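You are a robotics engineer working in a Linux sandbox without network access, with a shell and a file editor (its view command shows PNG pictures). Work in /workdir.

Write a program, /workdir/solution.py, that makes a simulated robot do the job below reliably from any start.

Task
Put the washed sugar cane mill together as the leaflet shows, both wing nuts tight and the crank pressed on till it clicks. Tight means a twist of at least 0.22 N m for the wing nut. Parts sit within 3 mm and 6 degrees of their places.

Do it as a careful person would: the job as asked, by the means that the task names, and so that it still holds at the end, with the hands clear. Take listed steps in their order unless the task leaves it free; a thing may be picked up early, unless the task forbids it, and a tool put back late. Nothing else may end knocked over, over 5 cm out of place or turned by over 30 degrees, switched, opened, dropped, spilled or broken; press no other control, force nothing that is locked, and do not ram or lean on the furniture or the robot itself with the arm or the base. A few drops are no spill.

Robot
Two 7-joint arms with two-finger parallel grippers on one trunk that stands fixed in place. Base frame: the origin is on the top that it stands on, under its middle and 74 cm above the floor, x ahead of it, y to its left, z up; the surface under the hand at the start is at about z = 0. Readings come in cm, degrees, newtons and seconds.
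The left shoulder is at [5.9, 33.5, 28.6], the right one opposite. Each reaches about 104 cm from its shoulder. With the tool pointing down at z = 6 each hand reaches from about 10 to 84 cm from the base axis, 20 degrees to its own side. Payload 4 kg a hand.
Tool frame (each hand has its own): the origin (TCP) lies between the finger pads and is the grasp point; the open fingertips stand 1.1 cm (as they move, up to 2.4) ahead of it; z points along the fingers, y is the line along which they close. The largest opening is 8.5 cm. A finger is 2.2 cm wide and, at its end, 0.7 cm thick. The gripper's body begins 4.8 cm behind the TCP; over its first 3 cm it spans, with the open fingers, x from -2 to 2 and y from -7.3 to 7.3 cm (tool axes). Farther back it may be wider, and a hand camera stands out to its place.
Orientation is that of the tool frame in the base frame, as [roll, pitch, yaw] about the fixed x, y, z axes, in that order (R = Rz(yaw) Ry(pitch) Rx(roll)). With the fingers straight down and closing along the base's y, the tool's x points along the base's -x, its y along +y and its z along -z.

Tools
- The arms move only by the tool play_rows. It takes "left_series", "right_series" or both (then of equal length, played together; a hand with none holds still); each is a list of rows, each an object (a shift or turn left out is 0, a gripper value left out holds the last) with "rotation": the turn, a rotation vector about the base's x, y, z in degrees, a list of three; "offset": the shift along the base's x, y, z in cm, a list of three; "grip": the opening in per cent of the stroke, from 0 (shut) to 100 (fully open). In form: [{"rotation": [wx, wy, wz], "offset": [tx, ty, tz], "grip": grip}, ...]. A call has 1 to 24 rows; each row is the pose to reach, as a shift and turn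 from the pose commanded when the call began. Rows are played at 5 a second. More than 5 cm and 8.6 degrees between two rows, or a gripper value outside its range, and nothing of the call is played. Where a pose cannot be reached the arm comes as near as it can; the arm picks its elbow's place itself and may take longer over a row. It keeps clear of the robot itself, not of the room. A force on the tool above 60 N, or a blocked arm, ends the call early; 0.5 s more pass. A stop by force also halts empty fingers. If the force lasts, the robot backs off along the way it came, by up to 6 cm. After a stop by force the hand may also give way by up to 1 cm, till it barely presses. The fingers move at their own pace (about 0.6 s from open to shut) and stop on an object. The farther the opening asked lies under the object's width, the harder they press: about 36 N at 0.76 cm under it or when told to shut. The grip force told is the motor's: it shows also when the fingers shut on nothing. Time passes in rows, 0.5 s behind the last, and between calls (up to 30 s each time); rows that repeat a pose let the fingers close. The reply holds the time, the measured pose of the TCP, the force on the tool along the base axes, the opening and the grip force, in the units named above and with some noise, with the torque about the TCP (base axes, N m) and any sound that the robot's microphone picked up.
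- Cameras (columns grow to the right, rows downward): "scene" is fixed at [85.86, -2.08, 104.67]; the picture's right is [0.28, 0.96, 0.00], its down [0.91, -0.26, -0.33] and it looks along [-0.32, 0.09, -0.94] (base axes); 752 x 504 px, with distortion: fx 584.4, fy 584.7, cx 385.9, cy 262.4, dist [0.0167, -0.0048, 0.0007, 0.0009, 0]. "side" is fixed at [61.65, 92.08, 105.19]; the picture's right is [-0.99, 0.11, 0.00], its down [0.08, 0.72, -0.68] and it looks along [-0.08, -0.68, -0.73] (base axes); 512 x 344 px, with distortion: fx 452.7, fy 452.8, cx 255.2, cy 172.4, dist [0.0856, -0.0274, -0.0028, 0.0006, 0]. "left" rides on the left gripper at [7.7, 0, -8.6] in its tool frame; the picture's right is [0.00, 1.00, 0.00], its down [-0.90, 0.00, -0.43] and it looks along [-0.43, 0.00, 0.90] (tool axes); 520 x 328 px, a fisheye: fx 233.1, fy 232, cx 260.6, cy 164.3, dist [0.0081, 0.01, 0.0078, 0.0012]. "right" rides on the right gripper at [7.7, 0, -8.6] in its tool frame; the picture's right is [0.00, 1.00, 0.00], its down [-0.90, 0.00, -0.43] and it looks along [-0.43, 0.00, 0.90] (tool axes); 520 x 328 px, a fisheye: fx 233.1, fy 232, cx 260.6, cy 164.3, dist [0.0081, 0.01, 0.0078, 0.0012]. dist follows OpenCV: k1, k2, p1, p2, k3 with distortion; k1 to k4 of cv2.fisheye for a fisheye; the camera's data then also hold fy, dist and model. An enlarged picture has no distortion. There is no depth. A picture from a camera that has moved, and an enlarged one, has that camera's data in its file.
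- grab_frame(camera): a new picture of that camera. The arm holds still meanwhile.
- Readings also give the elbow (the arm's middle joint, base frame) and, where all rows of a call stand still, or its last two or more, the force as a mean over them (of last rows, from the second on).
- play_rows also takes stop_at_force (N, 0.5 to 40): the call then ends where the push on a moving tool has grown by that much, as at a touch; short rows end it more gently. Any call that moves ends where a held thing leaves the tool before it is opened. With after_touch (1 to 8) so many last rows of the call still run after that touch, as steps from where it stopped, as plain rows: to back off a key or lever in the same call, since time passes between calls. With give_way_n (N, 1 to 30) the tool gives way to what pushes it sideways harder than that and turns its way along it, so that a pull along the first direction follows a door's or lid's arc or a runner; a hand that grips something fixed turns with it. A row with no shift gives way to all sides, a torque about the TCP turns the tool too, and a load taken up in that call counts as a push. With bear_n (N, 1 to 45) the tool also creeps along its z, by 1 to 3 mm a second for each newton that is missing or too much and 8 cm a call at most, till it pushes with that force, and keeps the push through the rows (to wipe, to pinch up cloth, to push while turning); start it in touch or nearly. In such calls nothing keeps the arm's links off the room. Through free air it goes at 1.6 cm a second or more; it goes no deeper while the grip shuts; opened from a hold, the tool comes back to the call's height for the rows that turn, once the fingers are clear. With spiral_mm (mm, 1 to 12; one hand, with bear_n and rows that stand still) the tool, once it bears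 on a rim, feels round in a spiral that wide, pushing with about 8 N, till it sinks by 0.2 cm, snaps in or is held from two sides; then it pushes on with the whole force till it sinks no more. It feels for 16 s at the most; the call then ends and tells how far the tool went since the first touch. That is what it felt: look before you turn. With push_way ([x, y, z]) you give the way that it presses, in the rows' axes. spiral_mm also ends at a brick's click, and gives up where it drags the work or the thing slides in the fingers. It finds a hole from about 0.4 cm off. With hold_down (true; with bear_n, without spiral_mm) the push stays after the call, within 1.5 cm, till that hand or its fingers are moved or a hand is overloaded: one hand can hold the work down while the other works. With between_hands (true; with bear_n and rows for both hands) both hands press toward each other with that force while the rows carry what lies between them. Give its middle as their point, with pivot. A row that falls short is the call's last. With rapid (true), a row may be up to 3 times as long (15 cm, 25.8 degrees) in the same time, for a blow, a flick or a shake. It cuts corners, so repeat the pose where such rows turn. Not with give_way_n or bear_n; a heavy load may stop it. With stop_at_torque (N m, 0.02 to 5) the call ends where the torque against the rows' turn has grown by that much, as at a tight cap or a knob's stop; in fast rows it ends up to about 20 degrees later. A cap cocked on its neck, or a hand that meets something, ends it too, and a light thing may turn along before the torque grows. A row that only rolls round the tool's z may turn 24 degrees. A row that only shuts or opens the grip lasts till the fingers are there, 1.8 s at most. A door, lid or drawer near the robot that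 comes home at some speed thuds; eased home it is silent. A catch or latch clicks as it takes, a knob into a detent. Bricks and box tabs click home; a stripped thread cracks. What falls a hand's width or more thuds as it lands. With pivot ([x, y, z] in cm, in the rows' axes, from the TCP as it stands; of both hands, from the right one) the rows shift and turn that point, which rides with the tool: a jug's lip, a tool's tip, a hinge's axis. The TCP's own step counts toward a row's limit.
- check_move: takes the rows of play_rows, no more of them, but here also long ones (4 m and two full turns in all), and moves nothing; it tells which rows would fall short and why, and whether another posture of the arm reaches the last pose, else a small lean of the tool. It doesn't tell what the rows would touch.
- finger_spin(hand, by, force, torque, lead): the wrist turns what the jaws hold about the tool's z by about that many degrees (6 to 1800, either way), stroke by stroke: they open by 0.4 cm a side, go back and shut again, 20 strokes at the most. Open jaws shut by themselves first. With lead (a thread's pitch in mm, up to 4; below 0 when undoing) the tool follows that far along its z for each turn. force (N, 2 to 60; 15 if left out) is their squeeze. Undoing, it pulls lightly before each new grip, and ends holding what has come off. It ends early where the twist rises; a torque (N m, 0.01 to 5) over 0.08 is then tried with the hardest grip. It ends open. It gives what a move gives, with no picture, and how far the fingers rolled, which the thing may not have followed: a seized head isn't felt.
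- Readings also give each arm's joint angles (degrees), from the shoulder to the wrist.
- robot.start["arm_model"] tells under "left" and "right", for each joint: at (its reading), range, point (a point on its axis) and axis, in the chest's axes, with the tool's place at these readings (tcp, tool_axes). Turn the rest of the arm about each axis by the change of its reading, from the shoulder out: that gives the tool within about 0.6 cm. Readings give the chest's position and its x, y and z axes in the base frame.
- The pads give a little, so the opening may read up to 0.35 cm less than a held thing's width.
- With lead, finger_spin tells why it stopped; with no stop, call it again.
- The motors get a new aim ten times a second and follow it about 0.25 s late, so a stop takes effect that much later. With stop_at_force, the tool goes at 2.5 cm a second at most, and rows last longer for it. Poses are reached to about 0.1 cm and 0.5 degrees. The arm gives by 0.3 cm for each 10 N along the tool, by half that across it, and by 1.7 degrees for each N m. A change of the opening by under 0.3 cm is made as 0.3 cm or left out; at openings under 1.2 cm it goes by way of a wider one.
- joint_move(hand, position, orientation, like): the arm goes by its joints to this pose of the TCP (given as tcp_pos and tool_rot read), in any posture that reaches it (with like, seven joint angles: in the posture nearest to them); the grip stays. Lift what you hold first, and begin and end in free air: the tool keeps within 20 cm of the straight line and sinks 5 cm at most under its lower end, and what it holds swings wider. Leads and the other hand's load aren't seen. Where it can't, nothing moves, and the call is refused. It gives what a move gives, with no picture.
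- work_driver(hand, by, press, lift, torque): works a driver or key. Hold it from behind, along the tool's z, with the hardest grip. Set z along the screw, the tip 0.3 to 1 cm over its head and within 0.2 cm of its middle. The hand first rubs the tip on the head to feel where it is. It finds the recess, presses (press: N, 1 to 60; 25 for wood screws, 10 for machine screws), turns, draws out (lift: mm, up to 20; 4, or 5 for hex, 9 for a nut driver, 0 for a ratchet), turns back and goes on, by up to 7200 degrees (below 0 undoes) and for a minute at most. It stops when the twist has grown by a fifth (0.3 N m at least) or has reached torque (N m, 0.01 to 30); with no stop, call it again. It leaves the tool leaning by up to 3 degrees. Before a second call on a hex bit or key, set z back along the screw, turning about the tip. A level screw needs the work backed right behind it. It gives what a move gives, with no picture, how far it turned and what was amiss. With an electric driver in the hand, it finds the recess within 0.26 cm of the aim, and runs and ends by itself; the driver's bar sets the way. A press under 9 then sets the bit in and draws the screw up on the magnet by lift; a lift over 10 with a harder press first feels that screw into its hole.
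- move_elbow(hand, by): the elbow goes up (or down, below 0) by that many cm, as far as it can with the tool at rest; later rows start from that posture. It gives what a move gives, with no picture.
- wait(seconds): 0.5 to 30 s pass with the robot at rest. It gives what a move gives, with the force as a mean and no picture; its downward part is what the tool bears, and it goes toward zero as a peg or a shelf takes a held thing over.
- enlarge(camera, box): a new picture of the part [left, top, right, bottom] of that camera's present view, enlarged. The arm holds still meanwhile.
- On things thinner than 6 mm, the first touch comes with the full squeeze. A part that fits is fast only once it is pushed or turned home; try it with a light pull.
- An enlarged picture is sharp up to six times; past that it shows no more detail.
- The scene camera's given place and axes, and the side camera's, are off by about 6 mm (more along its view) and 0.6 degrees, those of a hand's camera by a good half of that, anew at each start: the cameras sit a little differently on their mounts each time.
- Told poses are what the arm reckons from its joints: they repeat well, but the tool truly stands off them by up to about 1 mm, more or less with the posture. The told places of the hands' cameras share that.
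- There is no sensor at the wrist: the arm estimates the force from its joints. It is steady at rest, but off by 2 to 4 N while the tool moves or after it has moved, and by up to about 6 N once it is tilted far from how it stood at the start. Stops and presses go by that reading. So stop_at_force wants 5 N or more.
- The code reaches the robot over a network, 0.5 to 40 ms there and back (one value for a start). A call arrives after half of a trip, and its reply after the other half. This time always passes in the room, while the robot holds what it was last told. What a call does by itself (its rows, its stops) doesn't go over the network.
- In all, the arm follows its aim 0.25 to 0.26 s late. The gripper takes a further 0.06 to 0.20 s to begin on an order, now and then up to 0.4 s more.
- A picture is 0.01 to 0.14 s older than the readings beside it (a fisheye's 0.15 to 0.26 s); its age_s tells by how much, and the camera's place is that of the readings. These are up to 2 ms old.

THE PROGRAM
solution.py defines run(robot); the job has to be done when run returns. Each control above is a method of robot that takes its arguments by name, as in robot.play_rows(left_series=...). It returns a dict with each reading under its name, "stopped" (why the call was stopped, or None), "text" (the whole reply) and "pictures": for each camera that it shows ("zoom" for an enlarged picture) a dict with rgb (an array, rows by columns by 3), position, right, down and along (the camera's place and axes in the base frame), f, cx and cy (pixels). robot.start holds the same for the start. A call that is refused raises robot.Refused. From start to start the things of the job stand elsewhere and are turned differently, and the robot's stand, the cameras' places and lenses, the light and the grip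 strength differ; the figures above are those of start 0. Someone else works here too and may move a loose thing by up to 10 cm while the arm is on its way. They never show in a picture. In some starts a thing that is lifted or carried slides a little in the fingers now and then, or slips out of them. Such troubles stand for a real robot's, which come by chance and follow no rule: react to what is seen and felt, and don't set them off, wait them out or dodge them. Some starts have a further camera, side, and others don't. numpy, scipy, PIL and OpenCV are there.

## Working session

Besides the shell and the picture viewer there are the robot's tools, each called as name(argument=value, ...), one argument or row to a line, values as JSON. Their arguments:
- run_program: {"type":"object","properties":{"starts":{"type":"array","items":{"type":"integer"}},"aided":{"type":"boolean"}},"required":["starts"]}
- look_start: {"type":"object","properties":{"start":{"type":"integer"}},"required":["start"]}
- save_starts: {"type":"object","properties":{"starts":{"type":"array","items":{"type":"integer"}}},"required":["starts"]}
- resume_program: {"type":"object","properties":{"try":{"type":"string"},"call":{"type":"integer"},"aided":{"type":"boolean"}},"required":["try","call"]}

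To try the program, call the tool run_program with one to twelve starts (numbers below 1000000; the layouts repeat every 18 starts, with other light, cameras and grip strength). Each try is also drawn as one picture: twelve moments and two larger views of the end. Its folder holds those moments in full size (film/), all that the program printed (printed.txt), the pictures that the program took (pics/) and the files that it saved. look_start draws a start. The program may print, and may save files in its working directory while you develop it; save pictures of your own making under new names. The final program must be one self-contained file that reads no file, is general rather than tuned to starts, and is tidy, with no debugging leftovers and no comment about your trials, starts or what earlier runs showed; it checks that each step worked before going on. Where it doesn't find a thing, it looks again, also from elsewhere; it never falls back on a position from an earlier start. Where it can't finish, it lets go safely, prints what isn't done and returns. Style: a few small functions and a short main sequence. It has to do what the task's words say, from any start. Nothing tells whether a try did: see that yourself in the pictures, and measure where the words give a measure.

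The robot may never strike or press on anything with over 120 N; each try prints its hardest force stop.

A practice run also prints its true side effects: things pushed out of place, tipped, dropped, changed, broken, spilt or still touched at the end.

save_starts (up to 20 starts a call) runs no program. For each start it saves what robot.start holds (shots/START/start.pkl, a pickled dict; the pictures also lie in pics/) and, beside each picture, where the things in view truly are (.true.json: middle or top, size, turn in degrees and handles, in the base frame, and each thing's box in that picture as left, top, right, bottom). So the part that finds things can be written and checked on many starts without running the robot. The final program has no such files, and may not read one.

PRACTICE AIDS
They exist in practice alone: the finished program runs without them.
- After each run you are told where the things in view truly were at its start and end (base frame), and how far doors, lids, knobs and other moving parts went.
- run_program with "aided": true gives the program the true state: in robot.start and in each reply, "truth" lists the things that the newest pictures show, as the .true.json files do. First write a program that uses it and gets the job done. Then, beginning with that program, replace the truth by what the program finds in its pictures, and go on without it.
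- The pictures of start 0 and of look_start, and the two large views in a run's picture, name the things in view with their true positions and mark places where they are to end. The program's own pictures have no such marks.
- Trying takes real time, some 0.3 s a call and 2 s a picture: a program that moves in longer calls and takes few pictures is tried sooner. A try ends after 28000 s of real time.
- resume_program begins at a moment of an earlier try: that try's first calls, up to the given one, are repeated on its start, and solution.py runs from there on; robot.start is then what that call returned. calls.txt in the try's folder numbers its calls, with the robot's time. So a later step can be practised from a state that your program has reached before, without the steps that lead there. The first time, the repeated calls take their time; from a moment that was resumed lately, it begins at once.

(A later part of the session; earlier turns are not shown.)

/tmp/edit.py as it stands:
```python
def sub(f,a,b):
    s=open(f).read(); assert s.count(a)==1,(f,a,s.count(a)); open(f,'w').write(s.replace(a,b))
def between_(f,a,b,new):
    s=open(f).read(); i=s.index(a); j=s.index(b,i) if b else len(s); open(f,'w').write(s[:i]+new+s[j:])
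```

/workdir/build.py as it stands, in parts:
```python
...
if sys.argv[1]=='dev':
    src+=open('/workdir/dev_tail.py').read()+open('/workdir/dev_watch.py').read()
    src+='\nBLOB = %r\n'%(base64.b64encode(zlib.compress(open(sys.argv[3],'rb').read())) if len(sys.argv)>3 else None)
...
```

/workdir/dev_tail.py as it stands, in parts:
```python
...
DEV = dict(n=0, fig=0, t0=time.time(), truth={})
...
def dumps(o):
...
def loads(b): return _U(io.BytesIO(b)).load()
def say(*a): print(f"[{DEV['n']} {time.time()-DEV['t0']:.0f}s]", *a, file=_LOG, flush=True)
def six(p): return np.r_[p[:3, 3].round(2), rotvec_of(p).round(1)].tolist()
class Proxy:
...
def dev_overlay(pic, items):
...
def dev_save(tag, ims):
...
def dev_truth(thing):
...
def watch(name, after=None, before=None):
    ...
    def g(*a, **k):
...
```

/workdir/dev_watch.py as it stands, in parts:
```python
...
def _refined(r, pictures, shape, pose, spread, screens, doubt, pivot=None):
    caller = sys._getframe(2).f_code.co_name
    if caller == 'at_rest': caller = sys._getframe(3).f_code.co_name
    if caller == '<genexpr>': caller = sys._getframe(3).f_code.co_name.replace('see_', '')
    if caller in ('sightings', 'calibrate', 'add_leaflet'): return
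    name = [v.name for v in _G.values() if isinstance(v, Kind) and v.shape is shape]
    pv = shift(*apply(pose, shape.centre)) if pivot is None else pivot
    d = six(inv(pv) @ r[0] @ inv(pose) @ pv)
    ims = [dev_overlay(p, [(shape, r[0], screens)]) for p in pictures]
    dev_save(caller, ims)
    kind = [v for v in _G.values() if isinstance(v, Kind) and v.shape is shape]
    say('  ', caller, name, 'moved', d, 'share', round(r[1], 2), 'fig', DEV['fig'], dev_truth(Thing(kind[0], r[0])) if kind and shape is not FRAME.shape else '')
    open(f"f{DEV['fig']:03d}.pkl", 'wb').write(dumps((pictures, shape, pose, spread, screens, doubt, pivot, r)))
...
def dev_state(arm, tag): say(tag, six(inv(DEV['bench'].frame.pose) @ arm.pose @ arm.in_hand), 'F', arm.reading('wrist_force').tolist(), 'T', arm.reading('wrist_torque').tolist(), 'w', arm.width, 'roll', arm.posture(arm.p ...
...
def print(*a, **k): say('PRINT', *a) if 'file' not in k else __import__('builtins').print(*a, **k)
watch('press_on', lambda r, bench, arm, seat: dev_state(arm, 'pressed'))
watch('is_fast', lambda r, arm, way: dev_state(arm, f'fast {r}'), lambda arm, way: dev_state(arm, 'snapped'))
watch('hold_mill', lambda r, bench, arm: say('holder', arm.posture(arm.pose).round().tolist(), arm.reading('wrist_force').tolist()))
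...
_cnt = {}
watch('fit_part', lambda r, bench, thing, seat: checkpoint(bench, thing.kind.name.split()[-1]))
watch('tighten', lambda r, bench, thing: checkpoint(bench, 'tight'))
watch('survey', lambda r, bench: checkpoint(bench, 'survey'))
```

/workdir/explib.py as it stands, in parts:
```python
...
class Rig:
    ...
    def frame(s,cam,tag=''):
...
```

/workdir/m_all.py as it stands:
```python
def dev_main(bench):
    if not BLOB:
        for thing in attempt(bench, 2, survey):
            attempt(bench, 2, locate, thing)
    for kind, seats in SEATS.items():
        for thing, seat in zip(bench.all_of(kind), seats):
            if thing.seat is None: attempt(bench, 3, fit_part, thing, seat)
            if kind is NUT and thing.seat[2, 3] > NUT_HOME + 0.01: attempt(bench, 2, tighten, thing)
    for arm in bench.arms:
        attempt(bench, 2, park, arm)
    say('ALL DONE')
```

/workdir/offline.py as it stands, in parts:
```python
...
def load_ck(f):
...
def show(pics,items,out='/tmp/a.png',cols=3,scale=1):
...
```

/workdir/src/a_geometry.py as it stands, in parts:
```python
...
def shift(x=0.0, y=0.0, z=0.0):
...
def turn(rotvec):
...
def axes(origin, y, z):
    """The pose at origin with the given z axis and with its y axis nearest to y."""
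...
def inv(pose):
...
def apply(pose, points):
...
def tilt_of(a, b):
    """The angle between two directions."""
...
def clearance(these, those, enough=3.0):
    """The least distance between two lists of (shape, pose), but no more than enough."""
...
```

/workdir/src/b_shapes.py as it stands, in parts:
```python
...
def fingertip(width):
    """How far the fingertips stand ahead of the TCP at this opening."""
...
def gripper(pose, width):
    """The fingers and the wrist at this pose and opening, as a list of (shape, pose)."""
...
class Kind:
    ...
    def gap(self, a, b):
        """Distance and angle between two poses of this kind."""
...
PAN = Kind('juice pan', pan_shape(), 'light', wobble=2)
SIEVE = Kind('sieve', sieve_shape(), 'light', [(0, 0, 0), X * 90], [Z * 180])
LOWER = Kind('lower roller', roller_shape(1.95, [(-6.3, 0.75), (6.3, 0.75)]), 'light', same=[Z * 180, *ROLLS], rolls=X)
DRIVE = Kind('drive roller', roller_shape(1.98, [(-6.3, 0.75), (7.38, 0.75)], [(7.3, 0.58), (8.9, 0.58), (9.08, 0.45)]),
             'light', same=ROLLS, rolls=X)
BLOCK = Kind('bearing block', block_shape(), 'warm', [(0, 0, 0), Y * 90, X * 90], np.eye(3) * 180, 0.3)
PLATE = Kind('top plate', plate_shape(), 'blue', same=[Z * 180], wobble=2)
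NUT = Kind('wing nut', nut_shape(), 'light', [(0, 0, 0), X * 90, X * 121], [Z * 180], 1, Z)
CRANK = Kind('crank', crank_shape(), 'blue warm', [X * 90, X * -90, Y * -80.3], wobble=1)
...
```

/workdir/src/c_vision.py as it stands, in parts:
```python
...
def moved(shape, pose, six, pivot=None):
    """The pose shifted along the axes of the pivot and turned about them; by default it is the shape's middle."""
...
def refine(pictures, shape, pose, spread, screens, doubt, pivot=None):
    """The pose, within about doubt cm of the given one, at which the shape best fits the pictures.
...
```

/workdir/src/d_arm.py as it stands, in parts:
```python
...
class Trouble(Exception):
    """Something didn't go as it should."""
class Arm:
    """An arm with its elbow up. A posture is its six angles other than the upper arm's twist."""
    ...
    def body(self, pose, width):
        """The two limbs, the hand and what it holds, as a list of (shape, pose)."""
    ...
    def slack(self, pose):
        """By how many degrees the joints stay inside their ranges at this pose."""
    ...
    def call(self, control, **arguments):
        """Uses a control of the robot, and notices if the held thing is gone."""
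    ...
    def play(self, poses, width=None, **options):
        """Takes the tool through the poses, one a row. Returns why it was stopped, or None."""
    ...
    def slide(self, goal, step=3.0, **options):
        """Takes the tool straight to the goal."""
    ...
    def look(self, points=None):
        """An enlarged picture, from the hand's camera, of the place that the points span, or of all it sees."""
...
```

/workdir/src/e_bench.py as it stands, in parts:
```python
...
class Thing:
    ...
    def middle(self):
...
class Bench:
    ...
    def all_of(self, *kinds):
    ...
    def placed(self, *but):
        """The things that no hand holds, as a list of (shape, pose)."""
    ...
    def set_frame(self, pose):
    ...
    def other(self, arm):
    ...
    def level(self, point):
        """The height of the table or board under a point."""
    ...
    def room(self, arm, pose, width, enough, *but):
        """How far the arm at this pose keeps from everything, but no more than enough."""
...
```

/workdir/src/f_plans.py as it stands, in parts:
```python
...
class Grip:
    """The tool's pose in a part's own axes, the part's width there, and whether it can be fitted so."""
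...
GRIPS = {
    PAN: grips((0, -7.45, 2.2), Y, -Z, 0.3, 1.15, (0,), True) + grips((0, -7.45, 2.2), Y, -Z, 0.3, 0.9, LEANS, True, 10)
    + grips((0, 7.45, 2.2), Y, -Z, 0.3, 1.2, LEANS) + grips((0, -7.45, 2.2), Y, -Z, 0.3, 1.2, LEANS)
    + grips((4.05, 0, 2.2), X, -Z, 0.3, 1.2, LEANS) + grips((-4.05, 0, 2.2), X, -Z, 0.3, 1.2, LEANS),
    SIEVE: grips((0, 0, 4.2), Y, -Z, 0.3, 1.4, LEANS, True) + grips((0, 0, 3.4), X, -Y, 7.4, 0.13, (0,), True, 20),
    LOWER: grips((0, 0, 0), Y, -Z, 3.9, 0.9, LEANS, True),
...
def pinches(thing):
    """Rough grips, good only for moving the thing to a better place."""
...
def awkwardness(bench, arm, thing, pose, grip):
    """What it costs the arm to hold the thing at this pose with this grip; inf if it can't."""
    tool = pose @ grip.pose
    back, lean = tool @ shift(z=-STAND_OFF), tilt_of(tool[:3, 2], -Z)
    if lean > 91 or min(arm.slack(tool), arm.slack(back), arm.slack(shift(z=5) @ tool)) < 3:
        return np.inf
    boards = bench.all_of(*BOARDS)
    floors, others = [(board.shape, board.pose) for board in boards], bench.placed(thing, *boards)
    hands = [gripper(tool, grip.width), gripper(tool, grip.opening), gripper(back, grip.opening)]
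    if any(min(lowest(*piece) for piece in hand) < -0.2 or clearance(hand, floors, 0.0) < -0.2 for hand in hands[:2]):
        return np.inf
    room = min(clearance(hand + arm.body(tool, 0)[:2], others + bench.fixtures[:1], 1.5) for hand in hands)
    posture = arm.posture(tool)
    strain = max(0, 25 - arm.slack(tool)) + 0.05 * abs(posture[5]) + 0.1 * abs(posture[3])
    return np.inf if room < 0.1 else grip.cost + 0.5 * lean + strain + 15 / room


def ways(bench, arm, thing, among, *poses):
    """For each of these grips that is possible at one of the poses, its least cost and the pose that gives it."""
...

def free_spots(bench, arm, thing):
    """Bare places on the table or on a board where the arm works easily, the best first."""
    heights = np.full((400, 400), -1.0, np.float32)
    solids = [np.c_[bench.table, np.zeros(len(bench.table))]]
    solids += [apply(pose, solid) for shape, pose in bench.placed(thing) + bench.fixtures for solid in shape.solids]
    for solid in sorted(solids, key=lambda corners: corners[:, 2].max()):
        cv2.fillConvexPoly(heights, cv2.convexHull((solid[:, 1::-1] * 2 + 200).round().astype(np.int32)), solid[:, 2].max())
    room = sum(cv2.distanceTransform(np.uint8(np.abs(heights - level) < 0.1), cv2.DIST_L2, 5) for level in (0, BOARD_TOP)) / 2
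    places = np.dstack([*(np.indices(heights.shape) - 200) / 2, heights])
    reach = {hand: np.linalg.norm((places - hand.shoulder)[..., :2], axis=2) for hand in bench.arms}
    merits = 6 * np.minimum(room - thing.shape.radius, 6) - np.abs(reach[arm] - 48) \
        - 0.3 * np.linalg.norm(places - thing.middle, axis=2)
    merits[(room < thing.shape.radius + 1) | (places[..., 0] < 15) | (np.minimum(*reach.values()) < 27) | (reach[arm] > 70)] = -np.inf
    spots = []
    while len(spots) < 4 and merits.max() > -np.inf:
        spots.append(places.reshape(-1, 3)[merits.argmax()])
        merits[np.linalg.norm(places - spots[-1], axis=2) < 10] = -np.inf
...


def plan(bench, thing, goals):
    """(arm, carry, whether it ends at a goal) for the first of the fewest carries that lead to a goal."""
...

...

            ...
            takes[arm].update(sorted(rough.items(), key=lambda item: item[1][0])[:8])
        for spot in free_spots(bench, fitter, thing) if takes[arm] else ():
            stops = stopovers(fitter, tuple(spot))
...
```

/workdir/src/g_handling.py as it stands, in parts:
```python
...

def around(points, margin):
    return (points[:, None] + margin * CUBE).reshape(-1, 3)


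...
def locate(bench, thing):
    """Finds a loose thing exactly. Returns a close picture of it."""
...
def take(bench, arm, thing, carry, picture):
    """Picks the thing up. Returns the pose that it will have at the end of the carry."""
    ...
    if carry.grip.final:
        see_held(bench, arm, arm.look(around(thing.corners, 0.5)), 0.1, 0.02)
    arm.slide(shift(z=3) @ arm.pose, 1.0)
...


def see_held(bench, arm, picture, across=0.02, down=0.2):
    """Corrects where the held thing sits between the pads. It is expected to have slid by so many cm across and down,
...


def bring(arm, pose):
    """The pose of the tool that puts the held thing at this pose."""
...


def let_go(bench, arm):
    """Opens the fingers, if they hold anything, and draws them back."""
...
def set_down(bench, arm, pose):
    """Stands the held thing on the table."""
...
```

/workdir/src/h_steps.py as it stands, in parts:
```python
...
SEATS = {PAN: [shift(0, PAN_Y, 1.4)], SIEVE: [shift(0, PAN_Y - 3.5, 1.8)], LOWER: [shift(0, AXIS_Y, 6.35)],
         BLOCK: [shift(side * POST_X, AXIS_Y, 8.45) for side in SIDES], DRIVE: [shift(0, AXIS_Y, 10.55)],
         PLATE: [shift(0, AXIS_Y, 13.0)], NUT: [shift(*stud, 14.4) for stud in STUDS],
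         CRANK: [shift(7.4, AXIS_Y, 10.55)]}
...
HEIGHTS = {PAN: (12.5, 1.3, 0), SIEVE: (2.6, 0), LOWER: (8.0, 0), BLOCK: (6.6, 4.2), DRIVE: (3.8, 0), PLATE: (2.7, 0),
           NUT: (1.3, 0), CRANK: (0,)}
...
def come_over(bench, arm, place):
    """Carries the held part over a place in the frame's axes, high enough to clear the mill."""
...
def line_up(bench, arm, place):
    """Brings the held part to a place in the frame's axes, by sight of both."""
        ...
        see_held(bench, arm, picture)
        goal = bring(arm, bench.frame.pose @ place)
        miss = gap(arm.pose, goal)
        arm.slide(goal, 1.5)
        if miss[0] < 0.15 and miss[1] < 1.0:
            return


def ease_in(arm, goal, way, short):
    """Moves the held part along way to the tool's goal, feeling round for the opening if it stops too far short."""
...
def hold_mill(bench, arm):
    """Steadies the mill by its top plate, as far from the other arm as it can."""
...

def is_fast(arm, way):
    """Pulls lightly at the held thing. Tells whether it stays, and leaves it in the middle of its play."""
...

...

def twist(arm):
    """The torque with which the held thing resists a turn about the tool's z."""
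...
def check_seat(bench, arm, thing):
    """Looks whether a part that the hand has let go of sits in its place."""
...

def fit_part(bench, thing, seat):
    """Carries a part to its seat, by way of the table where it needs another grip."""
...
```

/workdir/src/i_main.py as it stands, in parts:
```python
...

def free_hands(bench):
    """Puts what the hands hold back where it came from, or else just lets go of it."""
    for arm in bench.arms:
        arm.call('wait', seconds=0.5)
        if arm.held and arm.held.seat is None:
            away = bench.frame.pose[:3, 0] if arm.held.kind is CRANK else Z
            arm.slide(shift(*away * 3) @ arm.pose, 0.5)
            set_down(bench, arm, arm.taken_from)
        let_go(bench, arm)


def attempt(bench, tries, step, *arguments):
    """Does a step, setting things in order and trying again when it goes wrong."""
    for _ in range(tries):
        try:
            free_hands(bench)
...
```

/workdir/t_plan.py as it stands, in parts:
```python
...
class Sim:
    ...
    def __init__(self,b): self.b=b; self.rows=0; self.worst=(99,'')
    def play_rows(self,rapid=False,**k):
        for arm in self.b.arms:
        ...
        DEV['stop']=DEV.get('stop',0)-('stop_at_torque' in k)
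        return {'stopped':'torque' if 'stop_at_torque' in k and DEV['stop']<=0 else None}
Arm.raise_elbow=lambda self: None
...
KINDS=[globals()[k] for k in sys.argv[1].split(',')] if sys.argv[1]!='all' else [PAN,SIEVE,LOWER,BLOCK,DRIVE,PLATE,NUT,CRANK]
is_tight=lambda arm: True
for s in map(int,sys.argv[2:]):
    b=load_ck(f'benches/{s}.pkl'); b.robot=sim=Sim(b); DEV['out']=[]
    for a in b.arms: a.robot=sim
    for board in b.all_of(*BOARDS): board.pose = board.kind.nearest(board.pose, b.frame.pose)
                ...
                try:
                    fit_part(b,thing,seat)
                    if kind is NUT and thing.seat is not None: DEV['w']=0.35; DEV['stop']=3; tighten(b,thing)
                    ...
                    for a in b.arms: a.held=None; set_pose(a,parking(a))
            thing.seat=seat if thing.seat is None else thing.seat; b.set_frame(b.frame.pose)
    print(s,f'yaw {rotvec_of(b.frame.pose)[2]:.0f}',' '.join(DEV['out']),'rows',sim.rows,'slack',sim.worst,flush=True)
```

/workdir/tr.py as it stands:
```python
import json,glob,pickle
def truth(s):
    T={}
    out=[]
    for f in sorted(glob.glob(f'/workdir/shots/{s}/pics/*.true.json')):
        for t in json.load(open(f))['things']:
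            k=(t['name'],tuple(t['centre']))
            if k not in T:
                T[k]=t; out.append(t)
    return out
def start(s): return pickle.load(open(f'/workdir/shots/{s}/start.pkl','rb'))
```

```bash
cd /workdir && cat > /tmp/t2.py <<'E'
exec(open('/workdir/offline.py').read())
import time
run,fig=sys.argv[1],int(sys.argv[2])
pictures, shape, pose, spread, screens, doubt, pivot, r = loads(open(glob.glob(f'runs/{run}*')[0]+f'/f{fig:03d}.pkl','rb').read())
ims=[]
def tryit(tag,start,spread,doubt):
    t0=time.time(); p,s=refine(pictures,shape,start,spread,screens,doubt,pivot)
    print(tag,round(s,2),six(inv(pivot)@p@inv(pose)@pivot),(apply(p,shape.centre)-apply(pose,shape.centre)).round(2),round(time.time()-t0,2)); return s,p
res=[tryit('none',pose,[.01,.01,.01,.1,.1,.1],.4),tryit('near',pose,[.1,.03,.1,.2,.5,.2],.6),tryit('far',pose,[.5,.03,.5,.2,8,.2],1.2)]
if len(sys.argv)>3:
  for a in range(-72,73,12): res.append(tryit(a,moved(shape,pose,[0,0,0,0,a,0],pivot),[.5,.03,.5,.2,8,.2],1.2))
show(pictures,[(shape,max(res,key=lambda r:r[0])[1])],cols=1)
E
python3 /tmp/t2.py 029_start38 40; python3 /tmp/t2.py 029_start38 37;  python3 /tmp/t2.py 029_start38 146; python3 /tmp/t2.py 029_start38 143; python3 /tmp/t2.py 029_start37 132 w
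```

```text
none 0.41 [-0.0, 0.0, -0.0, -0.0, 0.0, 0.0] [-0. -0. -0.] 0.05
near 0.47 [-0.13, 0.01, -0.04, -0.0, 0.0, -0.0] [ 0.08 -0.1  -0.04] 0.08
far 0.67 [-0.42, 0.01, -0.09, -0.0, 3.0, -0.0] [ 0.26 -0.31 -0.09] 0.08
none 0.5 [0.0, -0.0, -0.0, 0.0, 0.0, 0.0] [ 0.  0. -0.] 0.04
near 0.56 [0.03, -0.02, -0.04, 0.0, 0.0, 0.0] [-0.02  0.02 -0.05] 0.07
far 0.57 [0.04, -0.02, -0.08, 0.0, -0.4, 0.1] [-0.04  0.01 -0.08] 0.11
none 0.77 [-0.0, 0.0, -0.0, 0.0, 0.0, -0.0] [-0. -0. -0.] 0.05
near 0.8 [-0.0, 0.0, -0.06, -0.0, 0.2, -0.0] [ 0.01 -0.01 -0.07] 0.08
far 0.82 [-0.01, 0.0, -0.15, -0.0, 0.8, 0.0] [ 0.04 -0.05 -0.19] 0.11
none 0.74 [0.0, -0.0, 0.0, 0.0, -0.0, -0.1] [-0.    0.01  0.  ] 0.08
near 0.76 [0.02, -0.01, 0.01, 0.0, -0.1, -0.1] [-0.02  0.01  0.02] 0.08
far 0.67 [0.17, -0.01, -0.22, 0.0, -1.1, -0.1] [-0.13  0.01 -0.14] 0.11
none 0.11 [0.0, -0.0, -0.0, 0.0, 0.0, -0.0] [ 0.  0. -0.] 0.05
near 0.13 [0.04, 0.0, -0.01, -0.0, 0.0, -0.0] [ 0.01  0.04 -0.01] 0.08
far 0.28 [0.1, -0.01, -0.11, -0.0, 2.9, -0.0] [-0.03 -0.09 -0.26] 0.11
-72 0.28 [-0.06, 0.01, 0.28, 0.0, -73.1, 0.0] [0.51 1.33 5.89] 0.08
-60 0.25 [-0.09, -0.02, 0.05, -0.0, -66.6, -0.0] [0.58 1.46 5.13] 0.08
-48 0.23 [-0.1, -0.03, 0.28, -0.0, -51.8, -0.0] [0.65 1.6  4.12] 0.09
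-36 0.21 [-0.09, 0.0, -0.15, 0.0, -28.6, 0.0] [0.49 1.27 1.78] 0.11
-24 0.21 [-0.08, -0.0, -0.11, -0.0, -28.4, 0.0] [0.5  1.28 1.8 ] 0.11
-12 0.3 [0.01, 0.0, -0.01, -0.0, -17.1, -0.0] [0.36 0.93 1.06] 0.11
0 0.28 [0.1, -0.01, -0.11, -0.0, 2.9, -0.0] [-0.03 -0.09 -0.26] 0.11
12 0.25 [0.27, -0.01, 0.15, -0.1, 14.8, -0.0] [-0.27 -0.75 -0.5 ] 0.09
24 0.41 [0.18, -0.01, 0.54, -0.1, 23.9, -0.0] [-0.57 -1.52 -0.37] 0.09
36 0.7 [0.05, -0.03, 0.21, -0.3, 31.2, -0.1] [-0.8  -2.22 -0.81] 0.09
48 0.28 [-0.07, 0.0, -0.15, 0.0, 46.3, -0.0] [-1.37 -3.5  -1.17] 0.09
60 0.17 [-0.09, 0.0, -0.3, 0.0, 56.9, -0.0] [-1.7  -4.35 -1.12] 0.1
72 0.19 [-0.09, -0.01, 0.2, -0.0, 69.6, 0.0] [-2.04 -5.25 -0.17] 0.1
```

View /tmp/a.png

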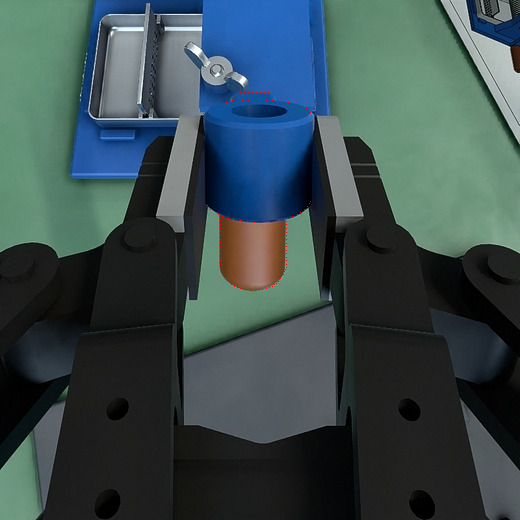

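```bash
cd /workdir && cat > /tmp/e1.py <<'E'
exec(open('/tmp/edit.py').read())
sub('src/f_plans.py',"    if lean > 91 or min(","    if lean > 91 or tool[2, 0] < -0.8 or min(")
between_('src/g_handling.py',"def see_held(","def bring(",'''def see_held(bench, arm, picture, play=0.02):
    """Corrects where the held thing sits between the pads: by about play cm, and by more only if the picture leaves
    no doubt that it has slid or turned."""
    thing, tool = arm.held, arm.pose
    pads = axes(apply(tool, (0, 0, fingertip(arm.width) - 0.7)), tool[:3, 1], Z - tool[:3, 1] * tool[2, 1])
    roll = np.r_[0, 0, 0, 6 * np.abs((inv(pads) @ thing.pose)[:3, 2])] * (thing.kind is NUT and arm.width > 1)

    def slid(angle, spread, doubt):
        start = moved(thing.shape, tool @ arm.in_hand, np.r_[0, 0, 0, Y * angle], pads)
        return refine([picture], thing.shape, start, roll + spread, bench.placed(), doubt, pads)

    near, far = slid(0, [play, 0.03, 0.02, 0.2, 0.2, 0.2], 0.6), slid(0, SLIDES, 1.2)
    if max(near[1], far[1]) < 0.45:
        far = max([far, *(slid(angle, SLIDES, 1.2) for angle in range(-75, 76, 10))], key=lambda result: result[1])
    thing.pose, share = far if far[1] > near[1] + 0.1 else near
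    arm.in_hand = inv(tool) @ thing.pose
    if share < 0.25:
        raise Trouble(f'the {thing.kind.name} sits askew in the fingers')


''')
sub('src/g_handling.py',"see_held(bench, arm, arm.look(around(thing.corners, 0.5)), 0.1, 0.02)","see_held(bench, arm, arm.look(around(thing.corners, 0.5)), 0.1)")
sub('src/g_handling.py',"def around(","SLIDES = [0.5, 0.03, 0.5, 0.2, 8, 0.2]\n\n\ndef around(")
open('src/g_handling.py','a').write('''

def put_aside(bench, arm):
    """Stands the held thing where it came from or, if it no longer sits in the fingers so, on a bare place."""
    thing, kind = arm.held, arm.held.kind
    rolled = inv(kind.level(arm.taken_from)) @ arm.taken_from
    grip = Grip(rolled @ inv(arm.in_hand), arm.width, False, 0)
    poses = [kind.level(arm.taken_from)]
    if awkwardness(bench, arm, thing, poses[0], grip) == np.inf:
        poses += [shift(*spot) @ turn(Z * yaw) @ rest
                  for spot in free_spots(bench, arm, thing) for rest in kind.rests for yaw in range(0, 360, 30)]
    set_down(bench, arm, min(poses, key=lambda pose: awkwardness(bench, arm, thing, pose, grip)) @ rolled)
''')
between_('src/h_steps.py',"def is_fast(","def twist(",'''def bear(arm, way, force):
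    """Pushes along way with that force. Returns how far the tool went."""
    start = arm.pose
    arm.play([start] * 10, bear_n=force, push_way=way.tolist())
    return (arm.pose - start)[:3, 3] @ way


def press_on(bench, arm, seat):
    """Presses the held crank onto the shaft till it clicks, while the other hand holds the mill."""
    come_over(bench, arm, shift(x=3.2) @ seat)
    line_up(bench, arm, shift(x=3.2) @ seat)
    hold_mill(bench, bench.other(arm))
    line_up(bench, arm, shift(x=2.6) @ seat)
    inward, arm.heard = -bench.frame.pose[:3, 0], ''
    ease_in(arm, bring(arm, bench.frame.pose @ seat), inward, 0.8)
    for force in (30, 42):
        if 'snap' not in arm.heard:
            bear(arm, inward, force)
    bear(arm, inward, 1)
    if 'snap' not in arm.heard and bear(arm, -inward, 10) > 1.5:
        raise Trouble('the crank does not click on')


''')
sub('src/h_steps.py',"""        goal = bring(arm, bench.frame.pose @ place)
        miss = gap(arm.pose, goal)
""","""        goal = bring(arm, bench.frame.pose @ place)
        miss = gap(arm.pose, goal)
        if arm.slack(goal) < 0 or clearance(gripper(goal, arm.width), bench.placed(), 0.1) < 0:
            raise Trouble(f'the {thing.kind.name} has slid too far in the fingers')
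""")
between_('src/h_steps.py',"def fit_part(",None,'''def fit_part(bench, thing):
    """Carries a part to a free seat, by way of the table where it needs another grip."""
    kind, above = thing.kind, shift(z=HEIGHTS[thing.kind][-1])
    taken = [other.seat for other in bench.all_of(kind) if other.seat is not None]
    goals = [above @ seat @ turn(Z * yaw) for seat in SEATS[kind] for yaw in (range(0, 180, 10) if kind is NUT else [0])
             if all(gap(seat, other)[0] > 2 for other in taken)]
    for _ in range(4):
        picture = locate(bench, thing)
        arm, carry, final = plan(bench, thing, [bench.frame.pose @ goal for goal in goals])
        end = take(bench, arm, thing, carry, picture)
        if final:
            seat = inv(bench.frame.pose @ above) @ end
            (press_on if kind is CRANK else lower_in)(bench, arm, seat)
            thing.seat = seat
            for hand in (arm, bench.other(arm)):
                let_go(bench, hand)
            return check_seat(bench, arm, thing)
        set_down(bench, arm, end)
    raise Trouble(f'the {kind.name} does not come to lie so that it can be fitted')
''')
between_('src/i_main.py',"def free_hands(","def attempt(",'''def free_hands(bench):
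    """Lets go of the mill, and puts loose parts that the hands hold aside."""
    for arm in bench.arms:
        arm.call('wait', seconds=0.5)
        if arm.held and arm.held.seat is None:
            arm.slide(shift(*3 * (bench.frame.pose[:3, 0] if bench.other(arm).held else Z)) @ arm.pose, 0.5)
    for arm in bench.arms:
        if arm.held and arm.held.seat is not None:
            let_go(bench, arm)
    for arm in bench.arms:
        if arm.held:
            put_aside(bench, arm)


''')
sub('src/i_main.py',"""    for kind, seats in SEATS.items():
        for thing, seat in zip(bench.all_of(kind), seats):
            attempt(bench, 6, fit_part, thing, seat)
""","""    for kind in SEATS:
        for thing in bench.all_of(kind):
            attempt(bench, 6, fit_part, thing)
""")
sub('m_all.py',"lambda r, bench, thing, seat: check","lambda r, bench, thing: check")
sub('m_all.py',"""    for kind, seats in SEATS.items():
        for thing, seat in zip(bench.all_of(kind), seats):
            if thing.seat is None: attempt(bench, 3, fit_part, thing, seat)
""","""    for kind in SEATS:
        for thing in bench.all_of(kind):
            if thing.seat is None: attempt(bench, 5, fit_part, thing)
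""")
sub('dev_watch.py',"watch('is_fast', lambda r, arm, way: dev_state(arm, f'fast {r}'), lambda arm, way: dev_state(arm, 'snapped'))",
"watch('bear', lambda r, arm, way, force: dev_state(arm, f'bear {force} went {r:.2f}'))")
sub('dev_watch.py',"    if caller == '<genexpr>': caller = sys._getframe(3).f_code.co_name.replace('see_', '')","    if caller == '<genexpr>': caller = sys._getframe(3).f_code.co_name.replace('see_', '')\n    if caller == 'slid': return")
open('dev_watch.py','a').write('''
def dev_true(thing, where):
    names = [n for n in DEV['truth'] if thing.kind.name.split()[-1] in n and thing.kind.name.split()[0] in n]
    c = [v for n in names for v in DEV['truth'][n].values() if v[0] == DEV['n']]
    return min(c, key=lambda v: np.linalg.norm(where - v[1]['centre']))[1] if c else None
_sh = see_held
def see_held(bench, arm, picture, *a):
    thing, before = arm.held, arm.in_hand
    t = dev_true(thing, thing.kind.middle(arm.pose @ before))
    try: _sh(bench, arm, picture, *a)
    finally:
        dev_save('held', [dev_overlay(picture, [(thing.shape, thing.pose, bench.placed())])])
        open(f"h{DEV['fig']:03d}.pkl", 'wb').write(dumps((picture, thing.kind, arm.pose, before, arm.width, bench.placed(), t, a, DEV.get('takes', 0))))
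        d = inv(arm.pose)[:3, :3] @ (thing.middle - t['centre']) if t else np.zeros(3)
        say('   held', thing.kind.name, 'moved', six(arm.in_hand @ inv(before))[3:], (thing.kind.middle(arm.in_hand) - thing.kind.middle(before)).round(2).tolist(), 'fig', DEV['fig'], 'toolerr', d.round(2).tolist(), dev_truth(thing))
def _track(name):
    for arm in (DEV['bench'].arms if 'bench' in DEV else []):
        key = 'track' + arm.side
        if not arm.held or arm.held.seat is not None: DEV.pop(key, 0); continue
        t = dev_true(arm.held, arm.held.kind.middle(arm.pose @ arm.in_hand))
        if t:
            c = apply(inv(arm.pose), t['centre'])
            if key in DEV and np.linalg.norm(c - DEV[key]) > 0.2:
                say('SLIDE', arm.held.kind.name, (c - DEV[key]).round(2).tolist(), 'down in tool', (-arm.pose[2, :3]).round(1).tolist(), 'at', arm.pose[:3, 3].round().tolist(), t['yaw'], t['tilt'], sys._getframe(4).f_code.co_name); DEV[key] = c
            DEV.setdefault(key, c)
_call = Arm.call
def _c(self, control, **k):
    r = _call(self, control, **k); _track(control); return r
Arm.call = _c
watch('take', before=lambda *a: DEV.update(takes=DEV.get('takes', 0) + 1))
''')
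s=open('t_plan.py').read()
s=s.replace("    def play_rows(self,rapid=False,**k):","    def wait(self,**k): return {}\n    def play_rows(self,rapid=False,**k):")
s=s.replace("return {'stopped':","return {'heard':'snap','stopped':")
s=s.replace("is_tight=lambda arm: True","is_tight=lambda arm: True\n_hm=hold_mill\ndef hold_mill(b,arm):\n    w=DEV['w']; DEV['w']=5.6; _hm(b,arm); DEV['w']=w; DEV['out'].append('H%d'%b.room(arm,arm.pose,5.6,4,*b.things))")
s=s.replace("for a in b.arms: a.robot=sim","for a in b.arms: a.robot=sim; a.heard=''")
s=s.replace("fit_part(b,thing,seat)","fit_part(b,thing)")
s=s.replace("thing.seat=seat if thing.seat is None else thing.seat;","thing.seat=[q for q in SEATS[kind] if all(o.seat is None or gap(q,o.seat)[0]>2 for o in b.all_of(kind))][0] if thing.seat is None else thing.seat;")
open('t_plan.py','w').write(s)
E
python3 /tmp/e1.py && (timeout 570 python3 t_plan.py NUT,CRANK 0 1 2 3 4 5 6 7 8 > /tmp/o1 2>&1 & timeout 570 python3 t_plan.py NUT,CRANK 9 10 11 12 13 14 15 16 17 > /tmp/o2 2>&1; wait); cat /tmp/o1 /tmp/o2
```

```text
0 [46. -1.  8.] 117 l:1(175) r:5(73) | l:5(71) r:2(162) |
1 [50. -3.  8.] 69 l:1(167) r:5(83) | l:6(77) r:3(159) |
2 [47. -2.  8.] 128 l:2(167) r:4(72) | l:5(72) r:3(99) |
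3 [46. -5.  8.] 164 l:5(156) r:2(76) | l:6(72) r:4(74) |
4 [52. -7.  8.] 102 l:0(inf) r:5(72) | l:6(72) r:0(inf) |
5 [49.  7.  8.] 99 l:0(inf) r:5(72) | l:5(71) r:0(inf) |
6 [46. -4.  8.] 127 l:1(167) r:3(72) | l:5(72) r:3(85) |
7 [51. -5.  8.] 73 l:1(168) r:5(75) | l:6(75) r:3(162) |
8 [47. 10.  8.] 97 l:0(inf) r:6(72) | l:5(70) r:1(169) |
9 [45. -4.  8.] 140 l:2(160) r:3(77) | l:6(72) r:2(79) |
10 [48. -4.  8.] 126 l:2(168) r:3(75) | l:6(72) r:3(99) |
11 [45. -2.  8.] 125 l:2(168) r:3(76) | l:5(71) r:1(102) |
12 [50. -1.  8.] 153 l:3(157) r:2(76) | l:5(73) r:3(73) |
13 [46. -3.  8.] 110 l:0(inf) r:4(77) | l:5(72) r:3(159) |
14 [46.  1.  8.] 112 l:0(inf) r:5(71) | l:5(72) r:0(inf) |
15 [49. -4.  8.] 152 l:3(157) r:2(76) | l:5(73) r:3(72) |
16 [52.  3.  8.] 109 l:1(86) r:5(72) | l:6(72) r:0(inf) |
17 [49. -1.  8.] 126 l:4(157) r:5(80) | l:6(72) r:3(101) |Traceback (most recent call last):
  File "/tmp/e1.py", line 112, in <module>
    sub('m_all.py',"lambda r, bench, thing, seat: check","lambda r, bench, thing: check")
    ~~~^^^^^^^^^^^^^^^^^^^^^^^^^^^^^^^^^^^^^^^^^^^^^^^^^^^^^^^^^^^^^^^^^^^^^^^^^^^^^^^^^^
  File "<string>", line 2, in sub
AssertionError: ('m_all.py', 'lambda r, bench, thing, seat: check', 0)
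```

```bash
cd /workdir && grep -n "seat: check\|def dev_main" *.py | grep -v solution; cat m_all.py; python3 - <<'E'
s=open('/tmp/e1.py').read()
i=s.index("sub('m_all.py',\"lambda r")
s="exec(open('/tmp/edit.py').read())\n"+s[i:]
s=s.replace("sub('m_all.py',\"lambda r, bench, thing, seat: check\",\"lambda r, bench, thing: check\")","sub('m_all.py',\"lambda r, bench, thing, seat: checkpoint\",\"lambda r, bench, thing: checkpoint\")")
open('/tmp/e2.py','w').write(s)
E
```

```text
dev_watch.py:59:watch('fit_part', lambda r, bench, thing, seat: checkpoint(bench, thing.kind.name.split()[-1]))
m_all.py:1:def dev_main(bench):
def dev_main(bench):
    if not BLOB:
        for thing in attempt(bench, 2, survey):
            attempt(bench, 2, locate, thing)
    for kind, seats in SEATS.items():
        for thing, seat in zip(bench.all_of(kind), seats):
            if thing.seat is None: attempt(bench, 3, fit_part, thing, seat)
            if kind is NUT and thing.seat[2, 3] > NUT_HOME + 0.01: attempt(bench, 2, tighten, thing)
    for arm in bench.arms:
        attempt(bench, 2, park, arm)
    say('ALL DONE')
```

```bash
cd /workdir && sed -i "s#sub('m_all.py',\"lambda r, bench, thing, seat: checkpoint\"#sub('dev_watch.py',\"lambda r, bench, thing, seat: checkpoint\"#" /tmp/e2.py && python3 /tmp/e2.py && (timeout 570 python3 t_plan.py NUT,CRANK 0 1 2 3 4 5 6 7 8 > /tmp/o1 2>&1 & timeout 570 python3 t_plan.py NUT,CRANK 9 10 11 12 13 14 15 16 17 > /tmp/o2 2>&1; wait); cat /tmp/o1 /tmp/o2
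```

```text
<string>:735: UserWarning: Gimbal lock detected. Setting third angle to zero since it is not possible to uniquely determine all angles.
0 yaw 117 | nut r2(140) | nut lP@50,17(390) l2(108) | crank r20@56,-42(198) r1(101) H0 rows 655 slack (1, 'left', [1.0, 59.0, 81.0, -62.0, 111.0, 146.0])
1 yaw 69 | nut lP@51,46(404) l2(101) | nut l0(40) | crank l20@54,51(181) l1(93) H0 rows 537 slack (6, 'left', [4.0, 61.0, 77.0, -71.0, 106.0, 141.0])
2 yaw 128 | nut r2(131) | nut lP@47,15(491) l2(191) | crank r23@49,-47(249) r0(112) H-1 rows 710 slack (3, 'left', [-18.0, 40.0, 137.0, 32.0, 33.0, 4.0])
3 yaw 164 | nut r2(153) | nut r0(39) | crank r23@33,26(268 5s) l5(137) H0 rows 614 slack (6, 'right', [-11.0, 68.0, 86.0, 67.0, 101.0, -157.0])
4 yaw 102 | nut lP@48,48(310) l2(106) | nut !!! no hand has a grip for the wing nut @[57. 41.  1.] | crank l20@54,51(207) l1(115) H0 rows 426 slack (3, 'left', [-2.0, 64.0, 69.0, -72.0, 109.0, 136.0])
5 yaw 99 | nut lP@47,56(301) l2(106) | nut l3@49,-18(150) r2(123) | crank l20@50,60(203) l1(120) H0 rows 686 slack (1, 'left', [14.0, 59.0, 83.0, -61.0, 111.0, 147.0])
6 yaw 127 | nut lP@50,15(397) l2(108) | nut r0(38) | crank r20@36,16(217 3s) r0(93) H-1 rows 684 slack (3, 'right', [77.0, 45.0, 123.0, -147.0, 36.0, -22.0])
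7 yaw 73 | nut lP@51,48(298) l2(102) | nut l3@37,5(228) r2(191) | crank l20@54,51(184) l1(93) H0 rows 665 slack (4, 'right', [-6.0, 67.0, 89.0, 63.0, 101.0, -159.0])
8 yaw 97 | nut l2(121) | nut l3@44,-14(162) r2(132) | crank l21@51,36(210) l0(118) H0 rows 611 slack (2, 'left', [17.0, 50.0, 82.0, -55.0, 110.0, 155.0])
<string>:735: UserWarning: Gimbal lock detected. Setting third angle to zero since it is not possible to uniquely determine all angles.
9 yaw 140 | nut r2(112) | nut r2(109) | crank r23@49,-46(331) r0(113) H-1 rows 697 slack (4, 'right', [-10.0, 68.0, 88.0, 62.0, 102.0, -159.0])
10 yaw 126 | nut r2(125) | nut r3@49,15(226) l2(187) | crank r20@37,18(215 4s) r0(93) H-1 rows 785 slack (2, 'right', [42.0, 34.0, 94.0, -46.0, 110.0, 83.0])
11 yaw 125 | nut r2(109) | nut !!! no hand has a grip for the wing nut @[22. 38.  1.] | crank r23@42,-58(251) r1(122) H-2 rows 513 slack (3, 'right', [-6.0, 67.0, 89.0, 61.0, 102.0, -160.0])
12 yaw 153 | nut r2(108) | nut r2(114) | crank r23@45,-54(249) r1(130) H0 rows 748 slack (2, 'right', [42.0, 34.0, 94.0, -46.0, 110.0, 83.0])
13 yaw 110 | nut r2(189) | nut lP@50,14(449) l0(36) | crank r23@38,25(272 5s) l5(146) H0 rows 645 slack (2, 'right', [42.0, 34.0, 94.0, -46.0, 110.0, 83.0])
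14 yaw 112 | nut lP@50,52(452) l2(113) | nut l0(42) | crank l24@47,57(316) l8(183) H0 rows 520 slack (3, 'left', [1.0, 67.0, 90.0, -63.0, 101.0, 160.0])
15 yaw 152 | nut lP@50,16(392) l2(108) | nut r2(108) | crank r23@42,-60(269) r1(127) H0 rows 710 slack (4, 'left', [-3.0, 50.0, 83.0, -72.0, 108.0, 136.0])
16 yaw 109 | nut l2(109) | nut lP@46,58(437) l2(105) | crank l21@55,30(210) l0(119) H0 rows 557 slack (2, 'left', [-77.0, 65.0, 66.0, 72.0, 110.0, -134.0])
17 yaw 126 | nut r2(127) | nut r2(123) | crank r20@53,-56(201) r1(97) H-1 rows 687 slack (3, 'right', [-12.0, 48.0, 88.0, 69.0, 109.0, -140.0])
```

```bash
cd /workdir && cat > /tmp/e1.py <<'E'
exec(open('/tmp/edit.py').read())
sub('src/f_plans.py','''def free_spots(bench, arm, thing):
    """Bare places on the table or on a board where the arm works easily, the best first."""''','''def free_spots(bench, thing, giver, taker):
    """Bare places on the table or on a board that one arm reaches and where the other works easily, the best first."""''')
between_('src/f_plans.py',"    merits = 6 * np.minimum(room","    spots = []",'''    merits = (6 * np.minimum(room - thing.shape.radius, 6) - np.abs(reach[taker] - 48) - np.maximum(reach[giver] - 64, 0)
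              - 0.3 * np.linalg.norm(places - thing.middle, axis=2))
    merits[(room < thing.shape.radius + 1) | (places[..., 0] < 15) | (np.minimum(*reach.values()) < 27)
           | (reach[taker] > 70) | (reach[giver] > 80)] = -np.inf
''')
sub('src/f_plans.py',"free_spots(bench, fitter, thing)","free_spots(bench, thing, arm, fitter)")
sub('src/g_handling.py',"free_spots(bench, arm, thing)","free_spots(bench, thing, arm, arm)")
s=open('t_plan.py').read()
s=s.replace("is_tight=lambda arm: True","is_tight=lambda arm: True\ndef bear(arm,way,f):\n    arm.heard='snap'; o=b.other(arm)\n    if f>20: DEV['out'].append('gap %.1f holder %s'%(clearance(arm.body(arm.pose,2.6)[:4],o.body(o.pose,5.6)[:4],9),six(inv(b.frame.pose)@o.pose)[3:]))")
s=s.replace("return {'heard':'snap','stopped':","return {'stopped':")
open('t_plan.py','w').write(s)
E
python3 /tmp/e1.py; (timeout 570 python3 t_plan.py NUT,CRANK 0 1 2 3 4 5 6 7 8 > /tmp/o1 2>&1 & timeout 570 python3 t_plan.py NUT,CRANK 9 10 11 12 13 14 15 16 17 > /tmp/o2 2>&1; wait); cat /tmp/o1 /tmp/o2 | sed 's/ rows.*//'
```

```text
<string>:735: UserWarning: Gimbal lock detected. Setting third angle to zero since it is not possible to uniquely determine all angles.
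0 yaw 117 | nut r2(140) | nut lP@50,17(390) l2(108) | crank r20@56,-42(198) r1(101) H0 gap 2.1 holder [-0.0, -168.0, 0.0]
1 yaw 69 | nut lP@51,46(404) l2(101) | nut l0(40) | crank l20@54,51(181) l1(93) H0 gap 3.8 holder [-0.0, -180.0, 0.0]
2 yaw 128 | nut r2(131) | nut lP@47,15(491) l2(191) | crank r23@49,-47(249) r0(112) H-1 gap 3.3 holder [-0.0, -168.0, -0.0]
3 yaw 164 | nut r2(153) | nut r0(39) | crank r23@33,26(268 5s) l5(137) H0 gap 3.2 holder [-0.0, 168.0, 0.0]
4 yaw 102 | nut lP@48,48(310) l2(106) | nut !!! no hand has a grip for the wing nut @[57. 41.  1.] | crank l20@54,51(207) l1(115) H0 gap 3.8 holder [0.0, 180.0, 0.0]
5 yaw 99 | nut lP@47,56(301) l2(106) | nut l3@48,-18(150) r2(124) | crank l20@50,60(203) l1(120) H0 gap 3.8 holder [-0.0, 180.0, 0.0]
6 yaw 127 | nut lP@50,15(397) l2(108) | nut r0(38) | crank r20@36,16(217 3s) r0(93) H-1 gap 2.9 holder [-0.0, -168.0, -0.0]
7 yaw 73 | nut lP@51,48(298) l2(102) | nut l3@37,5(228) r2(191) | crank l20@54,51(184) l1(93) H0 gap 3.8 holder [-0.0, -180.0, 0.0]
8 yaw 97 | nut l2(121) | nut l3@44,-14(162) r2(132) | crank l21@51,36(210) l0(118) H0 gap 5.2 holder [0.0, 180.0, 0.0]
<string>:735: UserWarning: Gimbal lock detected. Setting third angle to zero since it is not possible to uniquely determine all angles.
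9 yaw 140 | nut r2(112) | nut r2(109) | crank r23@49,-46(331 4s) r0(113) H-1 gap 3.7 holder [-0.0, -168.0, -0.0]
10 yaw 126 | nut r2(125) | nut r3@49,15(226) l2(187) | crank r20@37,18(215) r0(93) H-1 gap 3.0 holder [0.0, -168.0, -0.0]
11 yaw 125 | nut r2(109) | nut !!! no hand has a grip for the wing nut @[22. 38.  1.] | crank r23@42,-58(251 3s) r1(122) H-2 gap 2.1 holder [0.0, -168.0, -0.0]
12 yaw 153 | nut r2(108) | nut r2(114) | crank r23@45,-54(249 6s) r1(130) H0 gap 2.1 holder [-0.0, -168.0, -0.0]
13 yaw 110 | nut r2(189) | nut lP@50,14(449) l0(36) | crank r23@38,25(272 7s) l5(146) H0 gap 3.2 holder [-0.0, 168.0, 0.0]
14 yaw 112 | nut lP@50,52(452) l2(113) | nut l0(42) | crank l24@47,57(316) l8(183) H0 gap 3.6 holder [0.0, 168.0, 0.0]
15 yaw 152 | nut lP@50,16(392) l2(108) | nut r2(108) | crank r23@42,-60(269 5s) r1(127) H0 gap 2.1 holder [-0.0, -168.0, -0.0]
16 yaw 109 | nut l2(109) | nut lP@46,58(437) l2(105) | crank l21@55,30(210) l0(119) H0 gap 5.2 holder [0.0, 180.0, 0.0]
17 yaw 126 | nut r2(127) | nut r2(123) | crank r20@53,-56(201 5s) r1(97) H-1 gap 2.1 holder [0.0, -168.0, -0.0]
```

```bash
cd /workdir && cat > /tmp/t1.py <<'E'
exec(open('/workdir/offline.py').read())
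for s in map(int,sys.argv[1:]):
    b=load_ck(f'benches/{s}.pkl')
    for kind in (PAN,SIEVE,LOWER,BLOCK,DRIVE,PLATE):
        for thing,seat in zip(b.all_of(kind),SEATS[kind]): thing.seat=seat
    b.all_of(NUT)[0].seat=SEATS[NUT][s==4]
    b.set_frame(b.frame.pose)
    nut=b.all_of(NUT)[1]
    print(s,six(nut.pose),b.level(nut.middle),[ (t.kind.name,t.middle.round().tolist()) for t in b.all_of(NUT,CRANK)])
    for arm in b.arms:
        w=ways(b,arm,nut,GRIPS[NUT],nut.pose); r=ways(b,arm,nut,pinches(nut),nut.pose)
        print(arm.side,len(w),len(r),[(round(c),round(g.width,1),round(tilt_of((p@g.pose)[:3,2],-Z))) for g,(c,p) in sorted(r.items(),key=lambda i:i[1][0])[:8]])
        for f in b.arms: print('  ',f.side,[p.round().tolist() for p in free_spots(b,nut,arm,f)])
E
python3 /tmp/t1.py 4 11
```

```text
4 [56.4, 40.3, 0.76, 26.3, 112.4, 112.2] 0.0 [('crank', [59.0, 22.0, 2.0]), ('wing nut', [49.0, -2.0, 16.0]), ('wing nut', [57.0, 41.0, 1.0])]
left 2 174 [(82, np.float64(2.2), 0), (93, np.float64(2.2), 0), (98, np.float64(2.7), 0), (99, np.float64(2.7), 0), (103, np.float64(2.7), 0), (108, np.float64(3.1), 0), (111, np.float64(3.1), 0), (112, np.float64(3.2), 0)]
   left [[52.0, 46.0, 0.0], [42.0, 48.0, 0.0], [45.0, 28.0, 1.0], [40.0, 7.0, 0.0]]
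   right [[36.0, 5.0, 0.0], [50.0, 8.0, 0.0], [36.0, -6.0, 0.0], [44.0, 26.0, 1.0]]
right 0 0 []
   left [[40.0, 7.0, 0.0], [50.0, 8.0, 0.0], [44.0, 27.0, 1.0], [36.0, -6.0, 0.0]]
   right [[36.0, 5.0, 0.0], [54.0, -27.0, 1.0], [54.0, -37.0, 1.0], [50.0, 8.0, 0.0]]
11 [23.13, 38.68, 1.29, 103.4, -67.7, -31.7] 0.0 [('crank', [37.0, 23.0, 2.0]), ('wing nut', [43.0, -9.0, 16.0]), ('wing nut', [22.0, 38.0, 1.0])]
left 0 27 [(169, np.float64(2.8), 30), (173, np.float64(3.2), 30), (173, np.float64(3.1), 30), (174, np.float64(3.3), 30), (175, np.float64(3.2), 30), (175, np.float64(3.1), 30), (175, np.float64(3.4), 30), (177, np.float64(3.4), 30)]
   left [[50.0, 16.0, 0.0], [31.0, -8.0, 0.0], [58.0, 8.0, 0.0], [15.0, 2.0, 0.0]]
   right [[25.0, 14.0, 1.0], [15.0, 2.0, 0.0], [38.0, 8.0, 0.0], [28.0, -3.0, 0.0]]
right 0 36 [(141, np.float64(2.4), 30), (141, np.float64(2.1), 30), (142, np.float64(2.4), 30), (143, np.float64(2.1), 30), (144, np.float64(1.9), 30), (149, np.float64(1.9), 30), (153, np.float64(2.8), 30), (153, np.float64(2.8), 30)]
   left [[50.0, 16.0, 0.0], [31.0, -8.0, 0.0], [15.0, 2.0, 0.0], [58.0, 8.0, 0.0]]
   right [[54.0, -41.0, 0.0], [59.0, -22.0, 1.0], [25.0, 14.0, 1.0], [50.0, -51.0, 0.0]]
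```

```bash
cd /workdir && cat >> /tmp/t1.py <<'E'
    goals=[b.frame.pose@SEATS[NUT][s!=4]@turn(Z*y) for y in range(0,180,10)]
    for f in b.arms:
        fits=ways(b,f,nut,GRIPS[NUT],*goals); print('fits',f.side,[(GRIPS[NUT].index(g),round(c)) for g,(c,p) in fits.items()])
        for spot in free_spots(b,nut,b.left,f):
            print(spot,[''.join(str(len(ways(b,a,nut,GRIPS[NUT],shift(*spot)@turn(Z*yaw)@NUT.rests[1]))) for yaw in range(0,360,30)) for a in b.arms])
E
python3 /tmp/t1.py 4 11 | grep -v "^left\|^right\|^   "
```

```text
4 [56.4, 40.3, 0.76, 26.3, 112.4, 112.2] 0.0 [('crank', [59.0, 22.0, 2.0]), ('wing nut', [49.0, -2.0, 16.0]), ('wing nut', [57.0, 41.0, 1.0])]
fits left [(0, 25), (1, 25)]
[52.  46.5  0. ] ['222112222112', '000000000000']
[42. 48.  0.] ['222212222212', '000000000000']
[45.         27.5         0.79560775] ['222122222122', '000000000000']
[40.  7.  0.] ['210222220222', '211211221211']
fits right [(0, 25), (1, 25)]
[36.5  5.   0. ] ['211222211222', '222221222221']
[49.5  8.   0. ] ['111221111221', '112211112211']
[35.5 -5.5  0. ] ['212112212112', '222101222101']
[43.5        26.          0.79560775] ['221122221122', '222221222221']
11 [23.13, 38.68, 1.29, 103.4, -67.7, -31.7] 0.0 [('crank', [37.0, 23.0, 2.0]), ('wing nut', [43.0, -9.0, 16.0]), ('wing nut', [22.0, 38.0, 1.0])]
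fits left [(0, 25), (1, 25), (2, 93)]
[50.5 15.5  0. ] ['221222221222', '222211222211']
[31. -8.  0.] ['212111212111', '222100222100']
[57.5  8.   0. ] ['221222221222', '222212222212']
[15.  2.  0.] ['000000000000', '122221122121']
fits right [(0, 25), (1, 25), (2, 111)]
[25.         13.5         0.79525805] ['000000000000', '222221222221']
[15.  2.  0.] ['000000000000', '122221122121']
[38.5  8.5  0. ] ['000021010001', '000020010000']
[27.5 -3.   0. ] ['212112212122', '222111222121']
```

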